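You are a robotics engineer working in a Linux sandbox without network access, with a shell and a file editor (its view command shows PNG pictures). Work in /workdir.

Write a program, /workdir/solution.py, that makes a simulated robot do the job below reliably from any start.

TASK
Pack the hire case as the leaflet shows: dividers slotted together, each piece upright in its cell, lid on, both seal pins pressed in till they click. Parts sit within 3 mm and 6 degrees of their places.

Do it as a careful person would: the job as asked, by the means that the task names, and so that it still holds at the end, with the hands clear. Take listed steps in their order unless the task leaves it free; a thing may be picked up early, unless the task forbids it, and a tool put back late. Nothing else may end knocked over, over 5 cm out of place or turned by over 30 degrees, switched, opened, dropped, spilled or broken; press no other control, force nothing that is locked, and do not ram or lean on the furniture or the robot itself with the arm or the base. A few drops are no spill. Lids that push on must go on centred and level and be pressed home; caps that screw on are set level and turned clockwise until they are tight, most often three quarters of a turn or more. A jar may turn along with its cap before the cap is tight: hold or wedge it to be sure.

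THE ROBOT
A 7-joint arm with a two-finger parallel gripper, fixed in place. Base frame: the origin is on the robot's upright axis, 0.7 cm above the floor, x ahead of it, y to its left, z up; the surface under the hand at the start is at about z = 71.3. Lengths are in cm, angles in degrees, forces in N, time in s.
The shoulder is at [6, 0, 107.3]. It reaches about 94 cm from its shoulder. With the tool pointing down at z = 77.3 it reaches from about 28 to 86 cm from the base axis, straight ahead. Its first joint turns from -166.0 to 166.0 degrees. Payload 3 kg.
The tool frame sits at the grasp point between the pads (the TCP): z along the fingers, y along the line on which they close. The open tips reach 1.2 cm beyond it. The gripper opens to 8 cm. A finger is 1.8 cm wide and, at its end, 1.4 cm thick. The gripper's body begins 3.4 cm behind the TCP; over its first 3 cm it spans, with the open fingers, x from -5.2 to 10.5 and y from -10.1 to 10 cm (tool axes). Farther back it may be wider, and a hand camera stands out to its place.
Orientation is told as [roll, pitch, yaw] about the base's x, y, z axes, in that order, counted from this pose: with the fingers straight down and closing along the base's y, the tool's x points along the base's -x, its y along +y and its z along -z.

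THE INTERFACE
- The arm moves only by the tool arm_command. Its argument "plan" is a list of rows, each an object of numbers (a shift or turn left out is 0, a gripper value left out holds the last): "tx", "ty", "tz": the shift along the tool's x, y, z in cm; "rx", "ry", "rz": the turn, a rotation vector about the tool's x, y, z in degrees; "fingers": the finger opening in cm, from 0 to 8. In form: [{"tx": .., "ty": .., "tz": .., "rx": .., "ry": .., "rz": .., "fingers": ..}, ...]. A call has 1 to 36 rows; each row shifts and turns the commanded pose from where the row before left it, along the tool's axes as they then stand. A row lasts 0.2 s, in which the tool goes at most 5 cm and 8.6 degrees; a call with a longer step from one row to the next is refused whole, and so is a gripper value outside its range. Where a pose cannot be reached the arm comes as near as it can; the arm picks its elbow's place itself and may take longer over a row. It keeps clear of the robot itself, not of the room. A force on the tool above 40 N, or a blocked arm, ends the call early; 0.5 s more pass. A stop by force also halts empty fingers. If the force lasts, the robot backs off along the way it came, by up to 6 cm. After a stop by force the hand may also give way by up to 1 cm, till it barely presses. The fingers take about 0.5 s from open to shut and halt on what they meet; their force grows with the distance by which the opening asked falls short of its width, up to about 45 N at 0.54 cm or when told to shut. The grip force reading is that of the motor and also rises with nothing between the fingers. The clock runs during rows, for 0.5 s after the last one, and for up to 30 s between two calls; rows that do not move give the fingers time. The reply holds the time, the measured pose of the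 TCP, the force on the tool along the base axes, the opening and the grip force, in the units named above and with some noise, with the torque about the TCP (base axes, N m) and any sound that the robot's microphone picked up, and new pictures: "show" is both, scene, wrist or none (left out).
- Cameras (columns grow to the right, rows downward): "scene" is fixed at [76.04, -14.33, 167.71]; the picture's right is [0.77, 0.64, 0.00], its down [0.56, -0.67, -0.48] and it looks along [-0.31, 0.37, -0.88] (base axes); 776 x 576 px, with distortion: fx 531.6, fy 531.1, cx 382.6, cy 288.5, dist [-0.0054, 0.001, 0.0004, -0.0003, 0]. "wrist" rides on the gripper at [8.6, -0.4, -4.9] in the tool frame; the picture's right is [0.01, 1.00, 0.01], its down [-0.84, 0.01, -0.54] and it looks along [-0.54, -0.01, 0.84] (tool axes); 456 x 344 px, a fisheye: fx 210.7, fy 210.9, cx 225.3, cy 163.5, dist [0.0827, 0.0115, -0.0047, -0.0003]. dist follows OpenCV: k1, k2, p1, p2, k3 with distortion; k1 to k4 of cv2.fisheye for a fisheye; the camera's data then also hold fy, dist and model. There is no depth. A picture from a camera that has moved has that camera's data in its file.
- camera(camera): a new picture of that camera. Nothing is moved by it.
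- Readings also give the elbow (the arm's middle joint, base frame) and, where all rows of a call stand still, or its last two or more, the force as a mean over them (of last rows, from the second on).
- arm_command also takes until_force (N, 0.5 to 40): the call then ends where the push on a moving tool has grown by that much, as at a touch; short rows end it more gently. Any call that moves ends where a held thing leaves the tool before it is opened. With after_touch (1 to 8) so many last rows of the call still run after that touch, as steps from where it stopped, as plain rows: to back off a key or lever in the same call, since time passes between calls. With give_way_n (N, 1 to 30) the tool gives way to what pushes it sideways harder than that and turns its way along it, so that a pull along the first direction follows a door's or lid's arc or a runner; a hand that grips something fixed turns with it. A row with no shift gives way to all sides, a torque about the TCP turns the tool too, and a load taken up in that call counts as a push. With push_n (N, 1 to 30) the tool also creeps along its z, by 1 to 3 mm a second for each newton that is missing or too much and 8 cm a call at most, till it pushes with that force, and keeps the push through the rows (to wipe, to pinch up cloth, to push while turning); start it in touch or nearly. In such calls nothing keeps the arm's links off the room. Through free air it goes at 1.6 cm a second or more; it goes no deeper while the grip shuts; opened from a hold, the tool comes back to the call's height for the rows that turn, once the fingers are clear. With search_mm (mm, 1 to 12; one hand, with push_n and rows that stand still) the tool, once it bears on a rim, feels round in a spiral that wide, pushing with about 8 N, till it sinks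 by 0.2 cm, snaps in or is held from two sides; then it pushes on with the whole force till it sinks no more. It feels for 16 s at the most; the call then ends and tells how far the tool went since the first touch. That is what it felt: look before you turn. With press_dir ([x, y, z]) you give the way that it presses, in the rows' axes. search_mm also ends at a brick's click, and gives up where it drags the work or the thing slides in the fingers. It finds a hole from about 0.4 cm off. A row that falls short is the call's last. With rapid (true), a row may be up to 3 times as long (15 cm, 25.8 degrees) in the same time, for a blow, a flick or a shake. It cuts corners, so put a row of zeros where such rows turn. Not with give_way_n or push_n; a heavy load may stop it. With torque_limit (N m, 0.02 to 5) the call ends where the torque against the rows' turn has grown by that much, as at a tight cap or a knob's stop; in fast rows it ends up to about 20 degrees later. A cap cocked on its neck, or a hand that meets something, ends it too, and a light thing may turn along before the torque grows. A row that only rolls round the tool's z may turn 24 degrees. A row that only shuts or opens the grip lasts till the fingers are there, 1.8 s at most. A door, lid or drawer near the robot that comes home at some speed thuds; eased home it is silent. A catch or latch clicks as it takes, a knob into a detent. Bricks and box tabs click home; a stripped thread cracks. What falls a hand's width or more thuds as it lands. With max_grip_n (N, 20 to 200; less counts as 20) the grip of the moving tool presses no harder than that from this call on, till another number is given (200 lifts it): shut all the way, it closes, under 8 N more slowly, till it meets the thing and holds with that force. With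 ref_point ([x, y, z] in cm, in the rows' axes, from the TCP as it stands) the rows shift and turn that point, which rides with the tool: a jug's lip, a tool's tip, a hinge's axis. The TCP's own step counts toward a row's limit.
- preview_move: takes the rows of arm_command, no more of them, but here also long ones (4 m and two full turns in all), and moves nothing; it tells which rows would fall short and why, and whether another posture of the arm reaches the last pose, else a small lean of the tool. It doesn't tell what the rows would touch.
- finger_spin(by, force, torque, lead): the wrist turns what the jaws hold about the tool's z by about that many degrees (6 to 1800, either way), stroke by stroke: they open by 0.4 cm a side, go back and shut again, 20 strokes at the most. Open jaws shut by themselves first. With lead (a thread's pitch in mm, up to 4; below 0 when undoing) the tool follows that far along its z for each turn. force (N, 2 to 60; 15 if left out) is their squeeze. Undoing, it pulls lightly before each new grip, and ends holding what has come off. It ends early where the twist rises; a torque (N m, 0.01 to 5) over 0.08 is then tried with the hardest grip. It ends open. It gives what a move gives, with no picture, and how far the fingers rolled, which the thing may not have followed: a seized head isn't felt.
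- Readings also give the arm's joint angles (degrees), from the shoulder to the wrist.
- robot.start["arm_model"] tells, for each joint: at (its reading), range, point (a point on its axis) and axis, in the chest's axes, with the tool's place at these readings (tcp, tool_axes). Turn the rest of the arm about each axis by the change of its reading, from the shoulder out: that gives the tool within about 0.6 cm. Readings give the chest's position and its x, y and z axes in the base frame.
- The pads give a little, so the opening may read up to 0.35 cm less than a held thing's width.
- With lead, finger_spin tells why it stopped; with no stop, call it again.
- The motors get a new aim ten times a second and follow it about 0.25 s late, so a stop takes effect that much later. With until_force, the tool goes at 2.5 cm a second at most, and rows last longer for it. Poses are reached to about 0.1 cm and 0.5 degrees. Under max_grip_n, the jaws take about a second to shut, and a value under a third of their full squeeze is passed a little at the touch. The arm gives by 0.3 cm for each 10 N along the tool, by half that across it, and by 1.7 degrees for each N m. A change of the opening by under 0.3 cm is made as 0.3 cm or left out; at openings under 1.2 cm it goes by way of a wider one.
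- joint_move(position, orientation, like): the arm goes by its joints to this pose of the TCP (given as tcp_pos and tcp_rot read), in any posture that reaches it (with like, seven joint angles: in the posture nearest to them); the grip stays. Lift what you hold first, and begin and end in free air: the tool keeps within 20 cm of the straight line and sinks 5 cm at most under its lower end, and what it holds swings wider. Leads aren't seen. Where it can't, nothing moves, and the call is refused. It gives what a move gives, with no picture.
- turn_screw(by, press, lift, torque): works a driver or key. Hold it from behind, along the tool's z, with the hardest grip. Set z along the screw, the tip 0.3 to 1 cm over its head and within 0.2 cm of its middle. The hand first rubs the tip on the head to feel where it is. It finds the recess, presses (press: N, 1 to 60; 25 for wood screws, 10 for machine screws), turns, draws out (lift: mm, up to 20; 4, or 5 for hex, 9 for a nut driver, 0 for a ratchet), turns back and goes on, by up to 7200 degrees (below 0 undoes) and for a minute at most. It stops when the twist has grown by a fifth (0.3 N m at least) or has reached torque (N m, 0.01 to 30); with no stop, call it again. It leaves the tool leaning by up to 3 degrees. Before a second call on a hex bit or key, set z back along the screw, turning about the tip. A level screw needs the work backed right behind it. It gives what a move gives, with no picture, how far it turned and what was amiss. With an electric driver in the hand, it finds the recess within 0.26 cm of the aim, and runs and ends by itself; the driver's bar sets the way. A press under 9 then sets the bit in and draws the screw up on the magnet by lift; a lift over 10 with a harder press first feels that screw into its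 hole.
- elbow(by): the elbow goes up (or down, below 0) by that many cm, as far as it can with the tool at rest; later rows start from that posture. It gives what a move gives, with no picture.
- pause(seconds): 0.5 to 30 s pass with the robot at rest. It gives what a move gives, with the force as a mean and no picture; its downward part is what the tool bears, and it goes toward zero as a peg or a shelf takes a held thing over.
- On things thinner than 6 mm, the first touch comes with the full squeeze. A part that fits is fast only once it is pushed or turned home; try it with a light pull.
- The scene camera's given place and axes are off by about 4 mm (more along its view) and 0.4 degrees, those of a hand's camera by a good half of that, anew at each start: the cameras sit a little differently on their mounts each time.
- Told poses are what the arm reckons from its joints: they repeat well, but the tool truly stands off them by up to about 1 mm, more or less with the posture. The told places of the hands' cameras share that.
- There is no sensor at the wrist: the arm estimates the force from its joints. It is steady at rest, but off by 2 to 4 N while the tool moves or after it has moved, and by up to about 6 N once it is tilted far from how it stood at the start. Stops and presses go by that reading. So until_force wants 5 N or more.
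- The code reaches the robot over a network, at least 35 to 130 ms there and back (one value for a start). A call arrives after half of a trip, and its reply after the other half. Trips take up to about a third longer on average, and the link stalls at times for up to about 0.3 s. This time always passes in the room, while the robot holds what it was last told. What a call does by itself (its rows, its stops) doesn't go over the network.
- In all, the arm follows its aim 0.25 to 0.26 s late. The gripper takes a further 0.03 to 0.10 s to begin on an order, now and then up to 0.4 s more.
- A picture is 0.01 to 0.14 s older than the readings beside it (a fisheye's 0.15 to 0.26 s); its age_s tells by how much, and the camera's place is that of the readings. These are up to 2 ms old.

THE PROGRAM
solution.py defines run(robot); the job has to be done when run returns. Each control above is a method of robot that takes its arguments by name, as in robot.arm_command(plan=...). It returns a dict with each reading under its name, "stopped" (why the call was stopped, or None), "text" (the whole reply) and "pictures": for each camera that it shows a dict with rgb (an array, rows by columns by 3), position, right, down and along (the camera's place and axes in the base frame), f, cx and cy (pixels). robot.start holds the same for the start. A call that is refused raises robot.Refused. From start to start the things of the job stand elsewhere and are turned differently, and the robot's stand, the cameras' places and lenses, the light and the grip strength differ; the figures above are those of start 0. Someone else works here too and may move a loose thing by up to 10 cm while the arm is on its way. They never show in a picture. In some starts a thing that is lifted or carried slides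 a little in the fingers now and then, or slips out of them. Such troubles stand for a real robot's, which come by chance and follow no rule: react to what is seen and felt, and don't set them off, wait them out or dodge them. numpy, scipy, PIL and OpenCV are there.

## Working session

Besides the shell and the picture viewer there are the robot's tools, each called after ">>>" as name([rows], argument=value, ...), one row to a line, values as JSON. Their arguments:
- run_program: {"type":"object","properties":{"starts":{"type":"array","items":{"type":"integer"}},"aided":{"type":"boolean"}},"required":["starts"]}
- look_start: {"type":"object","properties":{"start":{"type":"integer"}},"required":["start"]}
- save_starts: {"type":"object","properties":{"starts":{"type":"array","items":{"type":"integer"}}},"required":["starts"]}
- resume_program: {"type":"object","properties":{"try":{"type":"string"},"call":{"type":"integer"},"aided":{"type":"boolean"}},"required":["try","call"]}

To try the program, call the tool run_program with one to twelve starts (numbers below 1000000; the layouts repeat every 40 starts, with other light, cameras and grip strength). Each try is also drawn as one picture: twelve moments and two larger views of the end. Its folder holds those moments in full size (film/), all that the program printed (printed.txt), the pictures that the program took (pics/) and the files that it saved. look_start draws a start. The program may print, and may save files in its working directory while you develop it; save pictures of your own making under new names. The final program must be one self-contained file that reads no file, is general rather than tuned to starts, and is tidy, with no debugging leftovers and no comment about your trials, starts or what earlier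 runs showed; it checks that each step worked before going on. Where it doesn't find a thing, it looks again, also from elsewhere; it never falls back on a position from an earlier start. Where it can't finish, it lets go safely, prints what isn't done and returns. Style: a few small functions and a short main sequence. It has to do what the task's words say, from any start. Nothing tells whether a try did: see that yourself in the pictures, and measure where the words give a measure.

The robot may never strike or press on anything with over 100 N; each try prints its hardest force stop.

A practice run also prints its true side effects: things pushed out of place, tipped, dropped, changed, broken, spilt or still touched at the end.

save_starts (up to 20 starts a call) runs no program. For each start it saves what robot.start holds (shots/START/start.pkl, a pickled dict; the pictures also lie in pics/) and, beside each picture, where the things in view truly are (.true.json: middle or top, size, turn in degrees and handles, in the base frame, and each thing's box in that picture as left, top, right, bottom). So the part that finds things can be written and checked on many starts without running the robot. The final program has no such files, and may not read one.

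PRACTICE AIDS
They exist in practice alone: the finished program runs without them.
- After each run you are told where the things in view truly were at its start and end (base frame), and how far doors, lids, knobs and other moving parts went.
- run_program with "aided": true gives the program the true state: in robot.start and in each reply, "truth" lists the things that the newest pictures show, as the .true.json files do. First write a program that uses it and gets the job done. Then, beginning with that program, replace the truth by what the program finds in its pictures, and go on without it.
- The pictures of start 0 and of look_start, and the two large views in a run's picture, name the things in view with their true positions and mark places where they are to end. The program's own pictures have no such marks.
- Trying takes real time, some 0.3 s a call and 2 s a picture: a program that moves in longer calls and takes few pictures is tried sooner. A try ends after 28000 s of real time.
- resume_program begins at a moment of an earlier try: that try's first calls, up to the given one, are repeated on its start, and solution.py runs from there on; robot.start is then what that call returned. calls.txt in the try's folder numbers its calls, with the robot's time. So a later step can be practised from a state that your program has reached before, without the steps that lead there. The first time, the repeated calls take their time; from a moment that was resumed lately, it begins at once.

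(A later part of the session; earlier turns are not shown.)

```bash
cd /workdir && wc -l src/*.py && cat dev/g.sh dev/f.sh dev/mk.sh
```

```text
  382 src/a_base.py
  142 src/a_fit.py
  118 src/b_case.py
  159 src/c_cups.py
  212 src/d_parts.py
  290 src/e_bench.py
   48 src/f_case.py
  262 src/g_dividers.py
  155 src/h_cups.py
   59 src/i_lid.py
  123 src/j_pins.py
   45 src/z_main.py
 1995 total
#!/bin/bash
# divider log, short
grep -v -E "\]   seen|\]    line|\] case|\] floor|stray score|scoop|\]   down" /workdir/runs/$1/out.txt | sed -e 's/17\.4, /S /g; s/23\.4, /L /g; s/, 0\.0)/)/g; s/, / /g; s/  */ /g' | cut -c1-${2:-150}
#!/bin/bash
# filtered log
grep -v -E "\]   seen|\]   down|\]    line|\] case|\] floor" /workdir/runs/$1/out.txt | cut -c1-${2:-170}
#!/bin/bash
# mk.sh [extra files] : builds sol.py and solution.py
cd /workdir; cat src/*.py > sol.py; cat sol.py "$@" > solution.py; python3 -m py_compile solution.py
```

```bash
cd /workdir && cat src/a_base.py src/a_fit.py
```

```text
"""Packs the hire case: dividers, twelve pieces, the lid and both seal pins.

Lengths are in cm and angles in degrees. The parts' sizes are nominal ones; they are
multiplied by a scale that is measured on the case.
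"""
from contextlib import suppress
from dataclasses import dataclass, field, replace
from itertools import chain, islice, product

import cv2
import numpy as np
from scipy import ndimage
from scipy.optimize import least_squares
from scipy.spatial.transform import Rotation

X, Y, Z = np.eye(3)

# The robot.
DOWN = np.diag([-1.0, 1.0, -1.0])
SHOULDER = np.array([6.0, 0.0, 107.3])
WRIST_BEHIND, WRIST_ASIDE, WRIST_REACH = 20.7, 8.8, (21.5, 71.5)
YAW_RANGE = (-95.0, 185.0)      # in which the hand turns easily, against the arm's heading
TIP, FINGER_WIDTH, FINGER_THICKNESS = 1.2, 1.8, 1.4
ROUGH_WORK_HEIGHT = 72.0

# The parts. The case's frame lies on the mat under its middle, with x along the case.
MAT_SIZE, MAT_THICKNESS = np.array([84.8, 33.6]), 0.6
CELL, WALL, FLOOR = 6.0, 0.3, 0.4
RIM = np.array([12.15, 9.15, 4.4])
LEDGE = np.array([12.75, 9.75, 3.2])
LUG = np.array([15.8, 1.5, 3.2])
HOLE_X, HOLE_RADIUS = 14.65, 0.4


class Trouble(Exception):
    """A step didn't work out."""


class NoRoom(Trouble):
    """The hand can't get to a thing as it is."""


# ---------------------------------------------------------------- geometry

def unit(v):
    return v / np.maximum(np.linalg.norm(v, axis=-1, keepdims=True), 1e-9)


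def norm(v):
    return np.linalg.norm(v, axis=-1)


def flat(v):
    return v * [1.0, 1.0, 0.0]


def turn(vector):
    """The matrix of a rotation vector."""
    return cv2.Rodrigues(np.radians(np.asarray(vector, float)))[0]


def turn_vector(matrix):
    return Rotation.from_matrix(matrix).as_rotvec(degrees=True)


def swing(a, b):
    """The shortest rotation vector that takes direction a to direction b."""
    axis = np.cross(a, b)
    return unit(axis) * np.degrees(np.arctan2(norm(axis), a @ b))


def heading(v):
    return np.degrees(np.arctan2(v[1], v[0]))


def towards(yaw):
    return turn(yaw * Z)[:, 0]


def wrap(angle, period=360.0):
    return (angle + period / 2) % period - period / 2


@dataclass
class Pose:
    """A place and axes; pose @ pose composes, pose(points) maps points out of the frame."""
    p: np.ndarray
    R: np.ndarray = field(default_factory=lambda: np.eye(3))

    def __call__(self, points):
        return self.p + np.asarray(points) @ self.R.T

    def __matmul__(self, other):
        return Pose(self(other.p), self.R @ other.R)

    def local(self, points):
        return (points - self.p) @ self.R

    def inverse(self):
        return Pose(-self.p @ self.R, self.R.T)

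    def shifted(self, by):
        return Pose(self.p + by, self.R)

    def nudged(self, step):
        """Shifted by step[:3] and turned by step[3:6], in its own axes."""
        return self @ Pose(np.asarray(step[:3], float), turn(step[3:6]))

    def step_to(self, other):
        """The step by which this pose is nudged to the other."""
        return np.r_[self.local(other.p), turn_vector(self.R.T @ other.R)]

    @property
    def yaw(self):
        return heading(self.R[:, 0])


def grid(xs, ys, z=0.0):
    """Points on a level plane, as rows (y) by columns (x) by 3."""
    x, y = np.meshgrid(xs, ys)
    return np.stack([x, y, np.full(x.shape, z)], -1)


# ---------------------------------------------------------------- pictures

def sample(image, pixels):
    """The image's values at pixels of any shape, interpolated."""
    spots = pixels.reshape(-1, 2).astype(np.float32)
    padded = np.pad(spots, ((0, -len(spots) % 512 or 512), (0, 0))).reshape(-1, 512, 2)
    values = cv2.remap(image, padded, None, cv2.INTER_LINEAR, borderMode=cv2.BORDER_REPLICATE)
    values = values.reshape((-1,) + image.shape[2:])[:len(spots)]
    return values.reshape(pixels.shape[:-1] + image.shape[2:])


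class View:
    """A picture with its camera. Colours are logarithms, so that light only adds to them."""

    def __init__(self, picture, mount=None, tool=None, opening=None):
        self.data, self.tool = picture, tool
        self.mount = np.zeros(6) if mount is None else mount
        axes = np.array([picture["right"], picture["down"], picture["along"]]).T
        self.told = Pose(np.array(picture["position"]), Rotation.from_matrix(axes).as_matrix())
        self.colour = cv2.GaussianBlur(np.log(picture["rgb"].astype(np.float32) + 12), (0, 0), 0.6)
        self.clear = self._clear_pixels(opening)

    @property
    def camera(self):
        return self.told.nudged(self.mount)

    def project(self, points):
        x, y, z = np.moveaxis(self.camera.local(points), -1, 0)
        data, k = self.data, self.data["dist"]
        r = np.hypot(x, y) + 1e-9
        if data["model"] == "fisheye":
            t = np.minimum(np.arctan2(r, z), 1.5)
            gain = t * np.polyval([k[3], k[2], k[1], k[0], 1], t * t) / r
        else:
            t = np.minimum(r / np.maximum(z, 1e-3), 1.5)
            gain = t * np.polyval([k[4], k[1], k[0], 1], t * t) / r
        return np.stack([data["f"] * gain * x + data["cx"], data["fy"] * gain * y + data["cy"]], -1)

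    def shows(self, pixels):
        return sample(self.clear, pixels) > 0.99

    def blot(self, mask, points):
        """Zeroes the mask where the convex hull of the points appears."""
        hull = cv2.convexHull(np.round(self.project(points)).astype(np.int32))
        cv2.fillConvexPoly(mask, hull, 0)

    def _clear_pixels(self, opening):
        """1 where the picture shows the room: not its border, its black corners or the hand."""
        dark = cv2.blur(self.data["rgb"].max(2), (5, 5)) < 12
        patches = ndimage.label(dark)[0]
        corners = patches[[0, 0, -1, -1], [0, -1, 0, -1]]
        mask = np.float32(~(dark & np.isin(patches, corners)))
        if self.tool is not None:
            for solid in hand_solids(opening):
                self.blot(mask, self.tool(solid))
        return cv2.erode(mask, np.ones((9, 9)), borderValue=0)


def box_corners(xs, ys, zs):
    return np.array(list(product(xs, ys, zs)), float)


def hand_solids(opening):
    """Convex pieces of the fingers and of the palm, in the tool's frame."""
    solids = [box_corners((-2.4, 2.4), (y, y + 2), (-3.4, -7)) for y in range(-10, 10, 2)]
    for side in (-1, 1):
        inner = opening / 2 - 0.1
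        tip = box_corners((-1, 1), side * (inner + np.array([0, 1.7])), (TIP, -0.9))
        root = box_corners((-1.2, 1.2), side * (inner + np.array([0, 2.9])), (-2.4, -3.8))
        solids += [tip, np.vstack([tip[1::2], root])]
    return solids


# ---------------------------------------------------------------- the arm

def hand(yaw, pitch=0.0):
    """The tool's axes with the camera facing yaw; pitch raises the camera's side."""
    return turn(yaw * Z) @ turn(pitch * Y) @ DOWN


def outward(point):
    return heading(point - SHOULDER)


def polar(pose):
    """A tool pose as heading, radius, height, the hand's own yaw and its lean."""
    azimuth = outward(pose.p)
    axes = turn(-azimuth * Z) @ pose.R
    lean = swing(-Z, axes[:, 2])
    middle = np.mean(YAW_RANGE)
    yaw = wrap(heading(-(turn(-lean) @ axes)[:, 0]) - middle) + middle
    return np.array([azimuth, norm(flat(pose.p - SHOULDER)), pose.p[2], yaw, *lean[:2]])


def from_polar(values):
    azimuth, radius, height, yaw, *lean = values
    return Pose(flat(SHOULDER) + radius * towards(azimuth) + height * Z,
                turn(azimuth * Z) @ turn([*lean, 0]) @ hand(yaw))


def stretch(pose):
    """The distance from the shoulder to the wrist."""
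    along = pose.R[:, 2]
    behind = pose.p - WRIST_BEHIND * along - SHOULDER
    return norm(behind - WRIST_ASIDE * unit(behind - (behind @ along) * along))


def strain(pose):
    """How awkward a pose is for the arm: 0 in the middle of its ranges, infinite beyond them."""
    yaw, length = polar(pose)[3], stretch(pose)
    if not WRIST_REACH[0] < length < WRIST_REACH[1]:
        return np.inf
    return max(YAW_RANGE[0] - yaw, yaw - YAW_RANGE[1], 0) / 10 + abs(yaw - np.mean(YAW_RANGE)) / 400


def within_reach(pose):
    """The pose, moved towards or away from the robot as far as the arm's length asks."""
    out = towards(outward(pose.p))
    for _ in range(60):
        excess = stretch(pose) - np.clip(stretch(pose), *WRIST_REACH)
        if abs(excess) < 0.01:
            break
        pose = pose.shifted(-excess * out)
    return pose


def straight(start, end, step):
    """Poses along a straight line, one for each row."""
    spin = turn_vector(start.R.T @ end.R)
    count = int(max(norm(end.p - start.p) / step, norm(spin) / min(8.0, 8 * step))) + 1
    return [Pose(start.p + t * (end.p - start.p), start.R @ turn(t * spin))
            for t in np.arange(1, count + 1) / count]


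def sweep(start, end):
    """Poses on an arc round the robot, on which the last joint stays in its range."""
    a, b = polar(start), polar(end)
    change = b - a
    way = norm([np.radians(change[0]) * max(a[1], b[1]), change[1], change[2]])
    spin = abs(change[0] + change[3]) + norm(change[4:])
    count = int(max(way / 4.4, spin / 7.8)) + 1
    knots = [within_reach(from_polar(a + change * i / count)) for i in range(1, count)]
    return [pose for p, q in zip([start] + knots, knots + [end]) for pose in straight(p, q, 4.9)]


def rows_through(poses):
    names = ("tx", "ty", "tz", "rx", "ry", "rz")
    return [dict(zip(names, a.step_to(b).tolist())) for a, b in zip(poses, poses[1:])]


def squeeze(width):
    """The opening to ask for in order to hold a thing of this width."""
    return max(0.4 * width - 0.1, 0.03)


class Arm:
    """Moves the tool by absolute poses and keeps the latest readings."""

    def __init__(self, robot):
        self.robot = robot
        self.mount = np.zeros(6)        # correction of the hand camera's told pose
        self._read(robot.start)
        self.aim = self.pose
        self.eye = self.pose.local(np.array(robot.start["pictures"]["wrist"]["position"]))

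    def _read(self, reply):
        self.reply, self.opening, self.force = reply, reply["width"], np.array(reply["ft_force"])
        turned = Rotation.from_euler("xyz", reply["tcp_rot"], degrees=True).as_matrix()
        self.pose = Pose(np.array(reply["tcp_pos"], float), turned @ DOWN)

    def _command(self, name, **arguments):
        try:
            self._read(getattr(self.robot, name)(**arguments))
        except self.robot.Refused as refusal:
            raise Trouble(str(refusal)) from refusal

    def view(self):
        return View(self.reply["pictures"]["wrist"], self.mount, self.pose, self.opening)

    def follow(self, poses, fingers=None, show="none", until_force=None):
        """Runs through the poses. Returns False where a touch, as asked for, ended that early."""
        guard = {"until_force": until_force} if until_force else {}
        for first in range(0, len(poses), 36):
            start, part = self.aim, poses[first:first + 36]
            rows = rows_through([start] + part)
            if fingers is not None:
                rows[0]["fingers"] = float(np.clip(fingers, 0, 8))
            self._command("arm_command", plan=rows, show="none" if poses[first + 36:] else show, **guard)
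            self.aim = part[-1]
            if "as much as was asked" in (self.reply["stopped"] or ""):
                way = unit(self.aim.p - start.p)
                nearest = min([start] + part, key=lambda pose: norm(pose.step_to(self.pose)))
                self.aim = nearest.shifted((self.pose.p - nearest.p) @ way * way)
                return False
            self._check_stop()
        return True

    def trim(self):
        """Draws the reckoned aim towards the measured pose; for an arm at rest in free air."""
        error = self.aim.step_to(self.pose)
        self.aim = self.aim.nudged(error if norm(error[:3]) > 0.3 or norm(error[3:]) > 1 else 0.3 * error)

    def grip(self, *openings):
        """Moves the fingers through the openings, one for each row."""
        rows = [{"fingers": float(min(opening, 8))} for opening in openings + openings[-1:] * 2]
        self._command("arm_command", plan=rows)
        self._check_stop()

    def close_on(self, width):
        """Comes up to a thing of this width before squeezing it, so that the pads don't strike it."""
        near = width + 0.05
        squeezes = np.arange(near, max(squeeze(width) + 0.3, near - 1), -0.32)
        self.grip(*np.arange(near, self.opening - 0.3, 0.6)[::-1], near, *squeezes, squeeze(width))

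    def _check_stop(self):
        if self.reply["stopped"] or "out of reach" in self.reply["text"]:
            self.aim = self.pose
            raise Trouble(self.reply["stopped"] or "a pose is out of reach")

    def feel(self, pose, force=7, step=0.5):
        """Goes slowly towards the pose. Returns whether it got there without meeting anything."""
        return self.follow(straight(self.aim, pose, step), until_force=force)

    def shift(self, by, step=0.7):
        self.follow(straight(self.aim, self.aim.shifted(by), step))

    def sink(self, depth, force=6, step=0.2):
        """Goes down until it meets something, by the depth at most. Returns whether it did."""
        return not self.feel(self.aim.shifted(-depth * Z), force, step)

    def is_wound_up(self):
        return abs(self.reply["joint angles"][2]) > 80

    def unwind(self, pose):
        """Goes to the pose with the elbow over the arm's line again; the hand needs room for that."""
        angles = Rotation.from_matrix(pose.R @ DOWN).as_euler("xyz", degrees=True)
        self._command("joint_move", position=pose.p.tolist(), orientation=angles.tolist(),
                      like=[float(outward(pose.p)), 0, 0, 110, 0, 70, 0])
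        self.aim = self.pose

    def route(self, pose, height):
        """Poses that lead up to the height, across and down to the pose."""
        if norm(flat(pose.p - self.aim.p)) < 1.5 and norm(turn_vector(self.aim.R.T @ pose.R)) < 5:
            return straight(self.aim, pose, 2.5)
        up = within_reach(self.aim.shifted(max(height - self.aim.p[2], 0) * Z))
        over = within_reach(pose.shifted(max(height - pose.p[2], 0) * Z))
        return straight(self.aim, up, 2.5) + sweep(up, over) + straight(over, pose, 2.0)

    def can_follow(self, poses):
        knots = poses[::-(len(poses) // 36 + 1)][::-1]
        return "would fall short" not in self.robot.preview_move(plan=rows_through([self.aim] + knots))

    def vantages(self, target, distance, yaw, slant):
        """Poses whose camera looks down on the target, those nearest to the yaw and slant first."""
        for extra, aside, ahead in product((0, 8, -8, 16, -16, 24, 32, 40), (0, 30, -30), (28, 38, 18)):
            facing = outward(target) + yaw + aside
            ray = turn(facing * Z) @ turn(-(slant + extra) * Y) @ -Z
            axes = hand(facing, ahead - slant - extra)
            yield Pose(target - distance * ray - axes @ self.eye, axes)


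# ---------------------------------------------------------------- fitting models to pictures
# An edge is a pair of close points, directed so that the thing lies to its left.

GREEN = np.array([-0.4, 1.0, -0.6], np.float32)
RED = np.array([1.0, -1.0, 0.0], np.float32)
BLUE = np.array([-0.5, -0.5, 1.0], np.float32)
ORANGE = np.array([1.0, -0.5, -0.5], np.float32)
LIGHT = np.full(3, 1 / 3, np.float32)
TAN = LIGHT / 2 + ORANGE


def more(colour):
    """The contrast of a thing that has more of this colour than what is beside it."""
    return lambda steps, zoom: steps @ colour


def differs(steps, zoom):
    """The contrast of a thing of any colour."""
    return norm(steps) / np.sqrt(3)


def stripe(colour, width):
    """The contrast of a narrow face whose middle runs along the edge."""
    def contrast(steps, zoom):
        rise, half = steps @ colour, round(2 * np.clip(width * zoom, 2, 8))
        return np.sqrt(np.roll(rise, half, 1).clip(0) * np.roll(-rise, -half, 1).clip(0))
    return contrast


def edges_along(corners, spacing):
    """Edges at even distances along a chain of points."""
    corners = np.asarray(corners, float)
    way = np.r_[0, np.cumsum(norm(np.diff(corners, axis=0)))]
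    count = max(round(way[-1] / spacing), 1)
    at = (np.arange(count)[:, None] + [0.5, 0.52]) * way[-1] / count
    return np.stack([np.interp(at, way, column) for column in corners.T], -1)


def ring(radius, z=0.0, count=36):
    angles = np.linspace(0, 2 * np.pi, count + 1)
    return np.c_[radius * np.cos(angles), radius * np.sin(angles), np.full(count + 1, z)]


def rectangle(x, y, z):
    return np.array([[x, -y, z], [x, y, z], [-x, y, z], [-x, -y, z], [x, -y, z]])


def both_ends(edges):
    return np.vstack([edges, edges * [-1, -1, 1]])


def silhouette(view, pose, solids, spacing):
    """The edges round the picture of a thing that is made of convex solids."""
    hulls = [solid[cv2.convexHull(np.float32(view.project(pose(solid))), None, True, False)[:, 0]]
             for solid in solids]
    parts = [unhidden(view, pose, edges_along(np.vstack([hull, hull[:1]]), spacing),
                      [pose(other) for other in hulls if other is not hull]) for hull in hulls]
    return np.vstack(parts)


def unhidden(view, pose, edges, solids):
    """Those of a thing's edges that the solids don't cover."""
    mask = np.ones_like(view.clear)
    for solid in solids:
        view.blot(mask, solid)
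    return edges[sample(mask, view.project(pose(edges[:, 0]))) > 0.99]


def edge_pixels(view, edges):
    """Where edges appear, and their normals towards the thing."""
    ends = view.project(edges)
    along = unit(ends[..., 1, :] - ends[..., 0, :])
    return ends[..., 0, :], along[..., ::-1] * [1, -1]


def find_edges(view, edges, contrast, span):
    """The best step in colour within span pixels of each edge: pixels, normals and strengths."""
    pixels, normals = edge_pixels(view, edges)
    offsets = np.arange(-span - 5, span + 5.1, 0.25)
    line = pixels[:, None] + offsets[:, None] * normals[:, None]
    aside = normals[:, None, ::-1] * [1, -1]
    colours = np.mean([sample(view.colour, line + k * aside) for k in (-1, 0, 1)], 0)
    zoom = view.data["f"] * np.sum(1 / norm(edges[:, 0] - view.told.p)) / max(len(edges), 1)
    steps = contrast(ndimage.gaussian_filter1d(colours[:, 6:] - colours[:, :-6], 1.0, axis=1), zoom)
    before, here, after, offsets = steps[:, 16:-18], steps[:, 17:-17], steps[:, 18:-16], offsets[20:-20]
    peaks = np.where((here >= before) & (here > after), np.maximum(here, 0), 0)
    best = np.arange(len(edges)), np.argmax(np.sqrt(peaks) / (1 + (offsets / span) ** 2), 1)
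    bend = np.minimum(before - 2 * here + after, -1e-9)
    found = offsets[best[1]] + np.clip((before - after) / bend, -1, 1)[best] / 8
    return pixels + found[:, None] * normals, normals, peaks[best]


@dataclass
class Fit:
    pose: Pose
    growth: float       # the thing's size against the model's
    support: float      # the share of the edges in view that are where the model has them


def refine(views, pose, model, doubt, spans=(5, 3, 2)):
    """Moves a model until its edges meet those in the pictures.

    model(view, pose) lists (edges, contrast). doubt tells how unsure the start is: three shifts
    and three turns in the thing's axes, then, if wanted, its growth and the hand camera's mount.
    """
    doubt = np.pad(np.array(doubt, float), (0, 13 - len(doubt)))
    spread = np.diag(doubt)[:, doubt > 0]
    mount, first_mount = views[0].mount, views[0].mount.copy()

    def apply(free):
        values = spread @ free
        mount[:] = first_mount + values[7:]
        return pose.nudged(values), 1 + values[6]

    def misses(free):
        placed, growth = apply(free)
        return np.concatenate([np.sum((view.project(placed(points * growth)) - pixels) * normals, 1)
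                               for view, points, pixels, normals in matches])

    def cost(free):
        miss = misses(free) / (0.25 * span)
        return np.r_[np.sign(miss) * np.sqrt(np.log1p(miss ** 2)), free]

    free = np.zeros(spread.shape[1])
    for span in spans:
        (placed, growth), matches, in_view = apply(free), [], 0
        for view in views:
            parts, slack = [], np.clip(20 / norm(view.camera.p - placed.p), 1, 2)
            for edges, contrast in model(view, placed):
                edges = edges[view.shows(view.project(placed(edges[:, 0] * growth)))]
                pixels, normals, strength = find_edges(view, placed(edges * growth), contrast, slack * span)
                parts.append([values[strength > 0.03] for values in (edges[:, 0], pixels, normals / slack)])
                in_view += len(edges)
            matches.append((view, *map(np.vstack, zip(*parts))))
        free = least_squares(cost, free, method="lm", ftol=1e-3).x
    return Fit(*apply(free), np.sum(np.abs(misses(free)) < 0.9) / max(in_view, 12))


def best_fit(views, guesses, model, doubt, spans):
    return max((refine(views, guess, model, doubt, spans) for guess in guesses), key=lambda fit: fit.support)
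```

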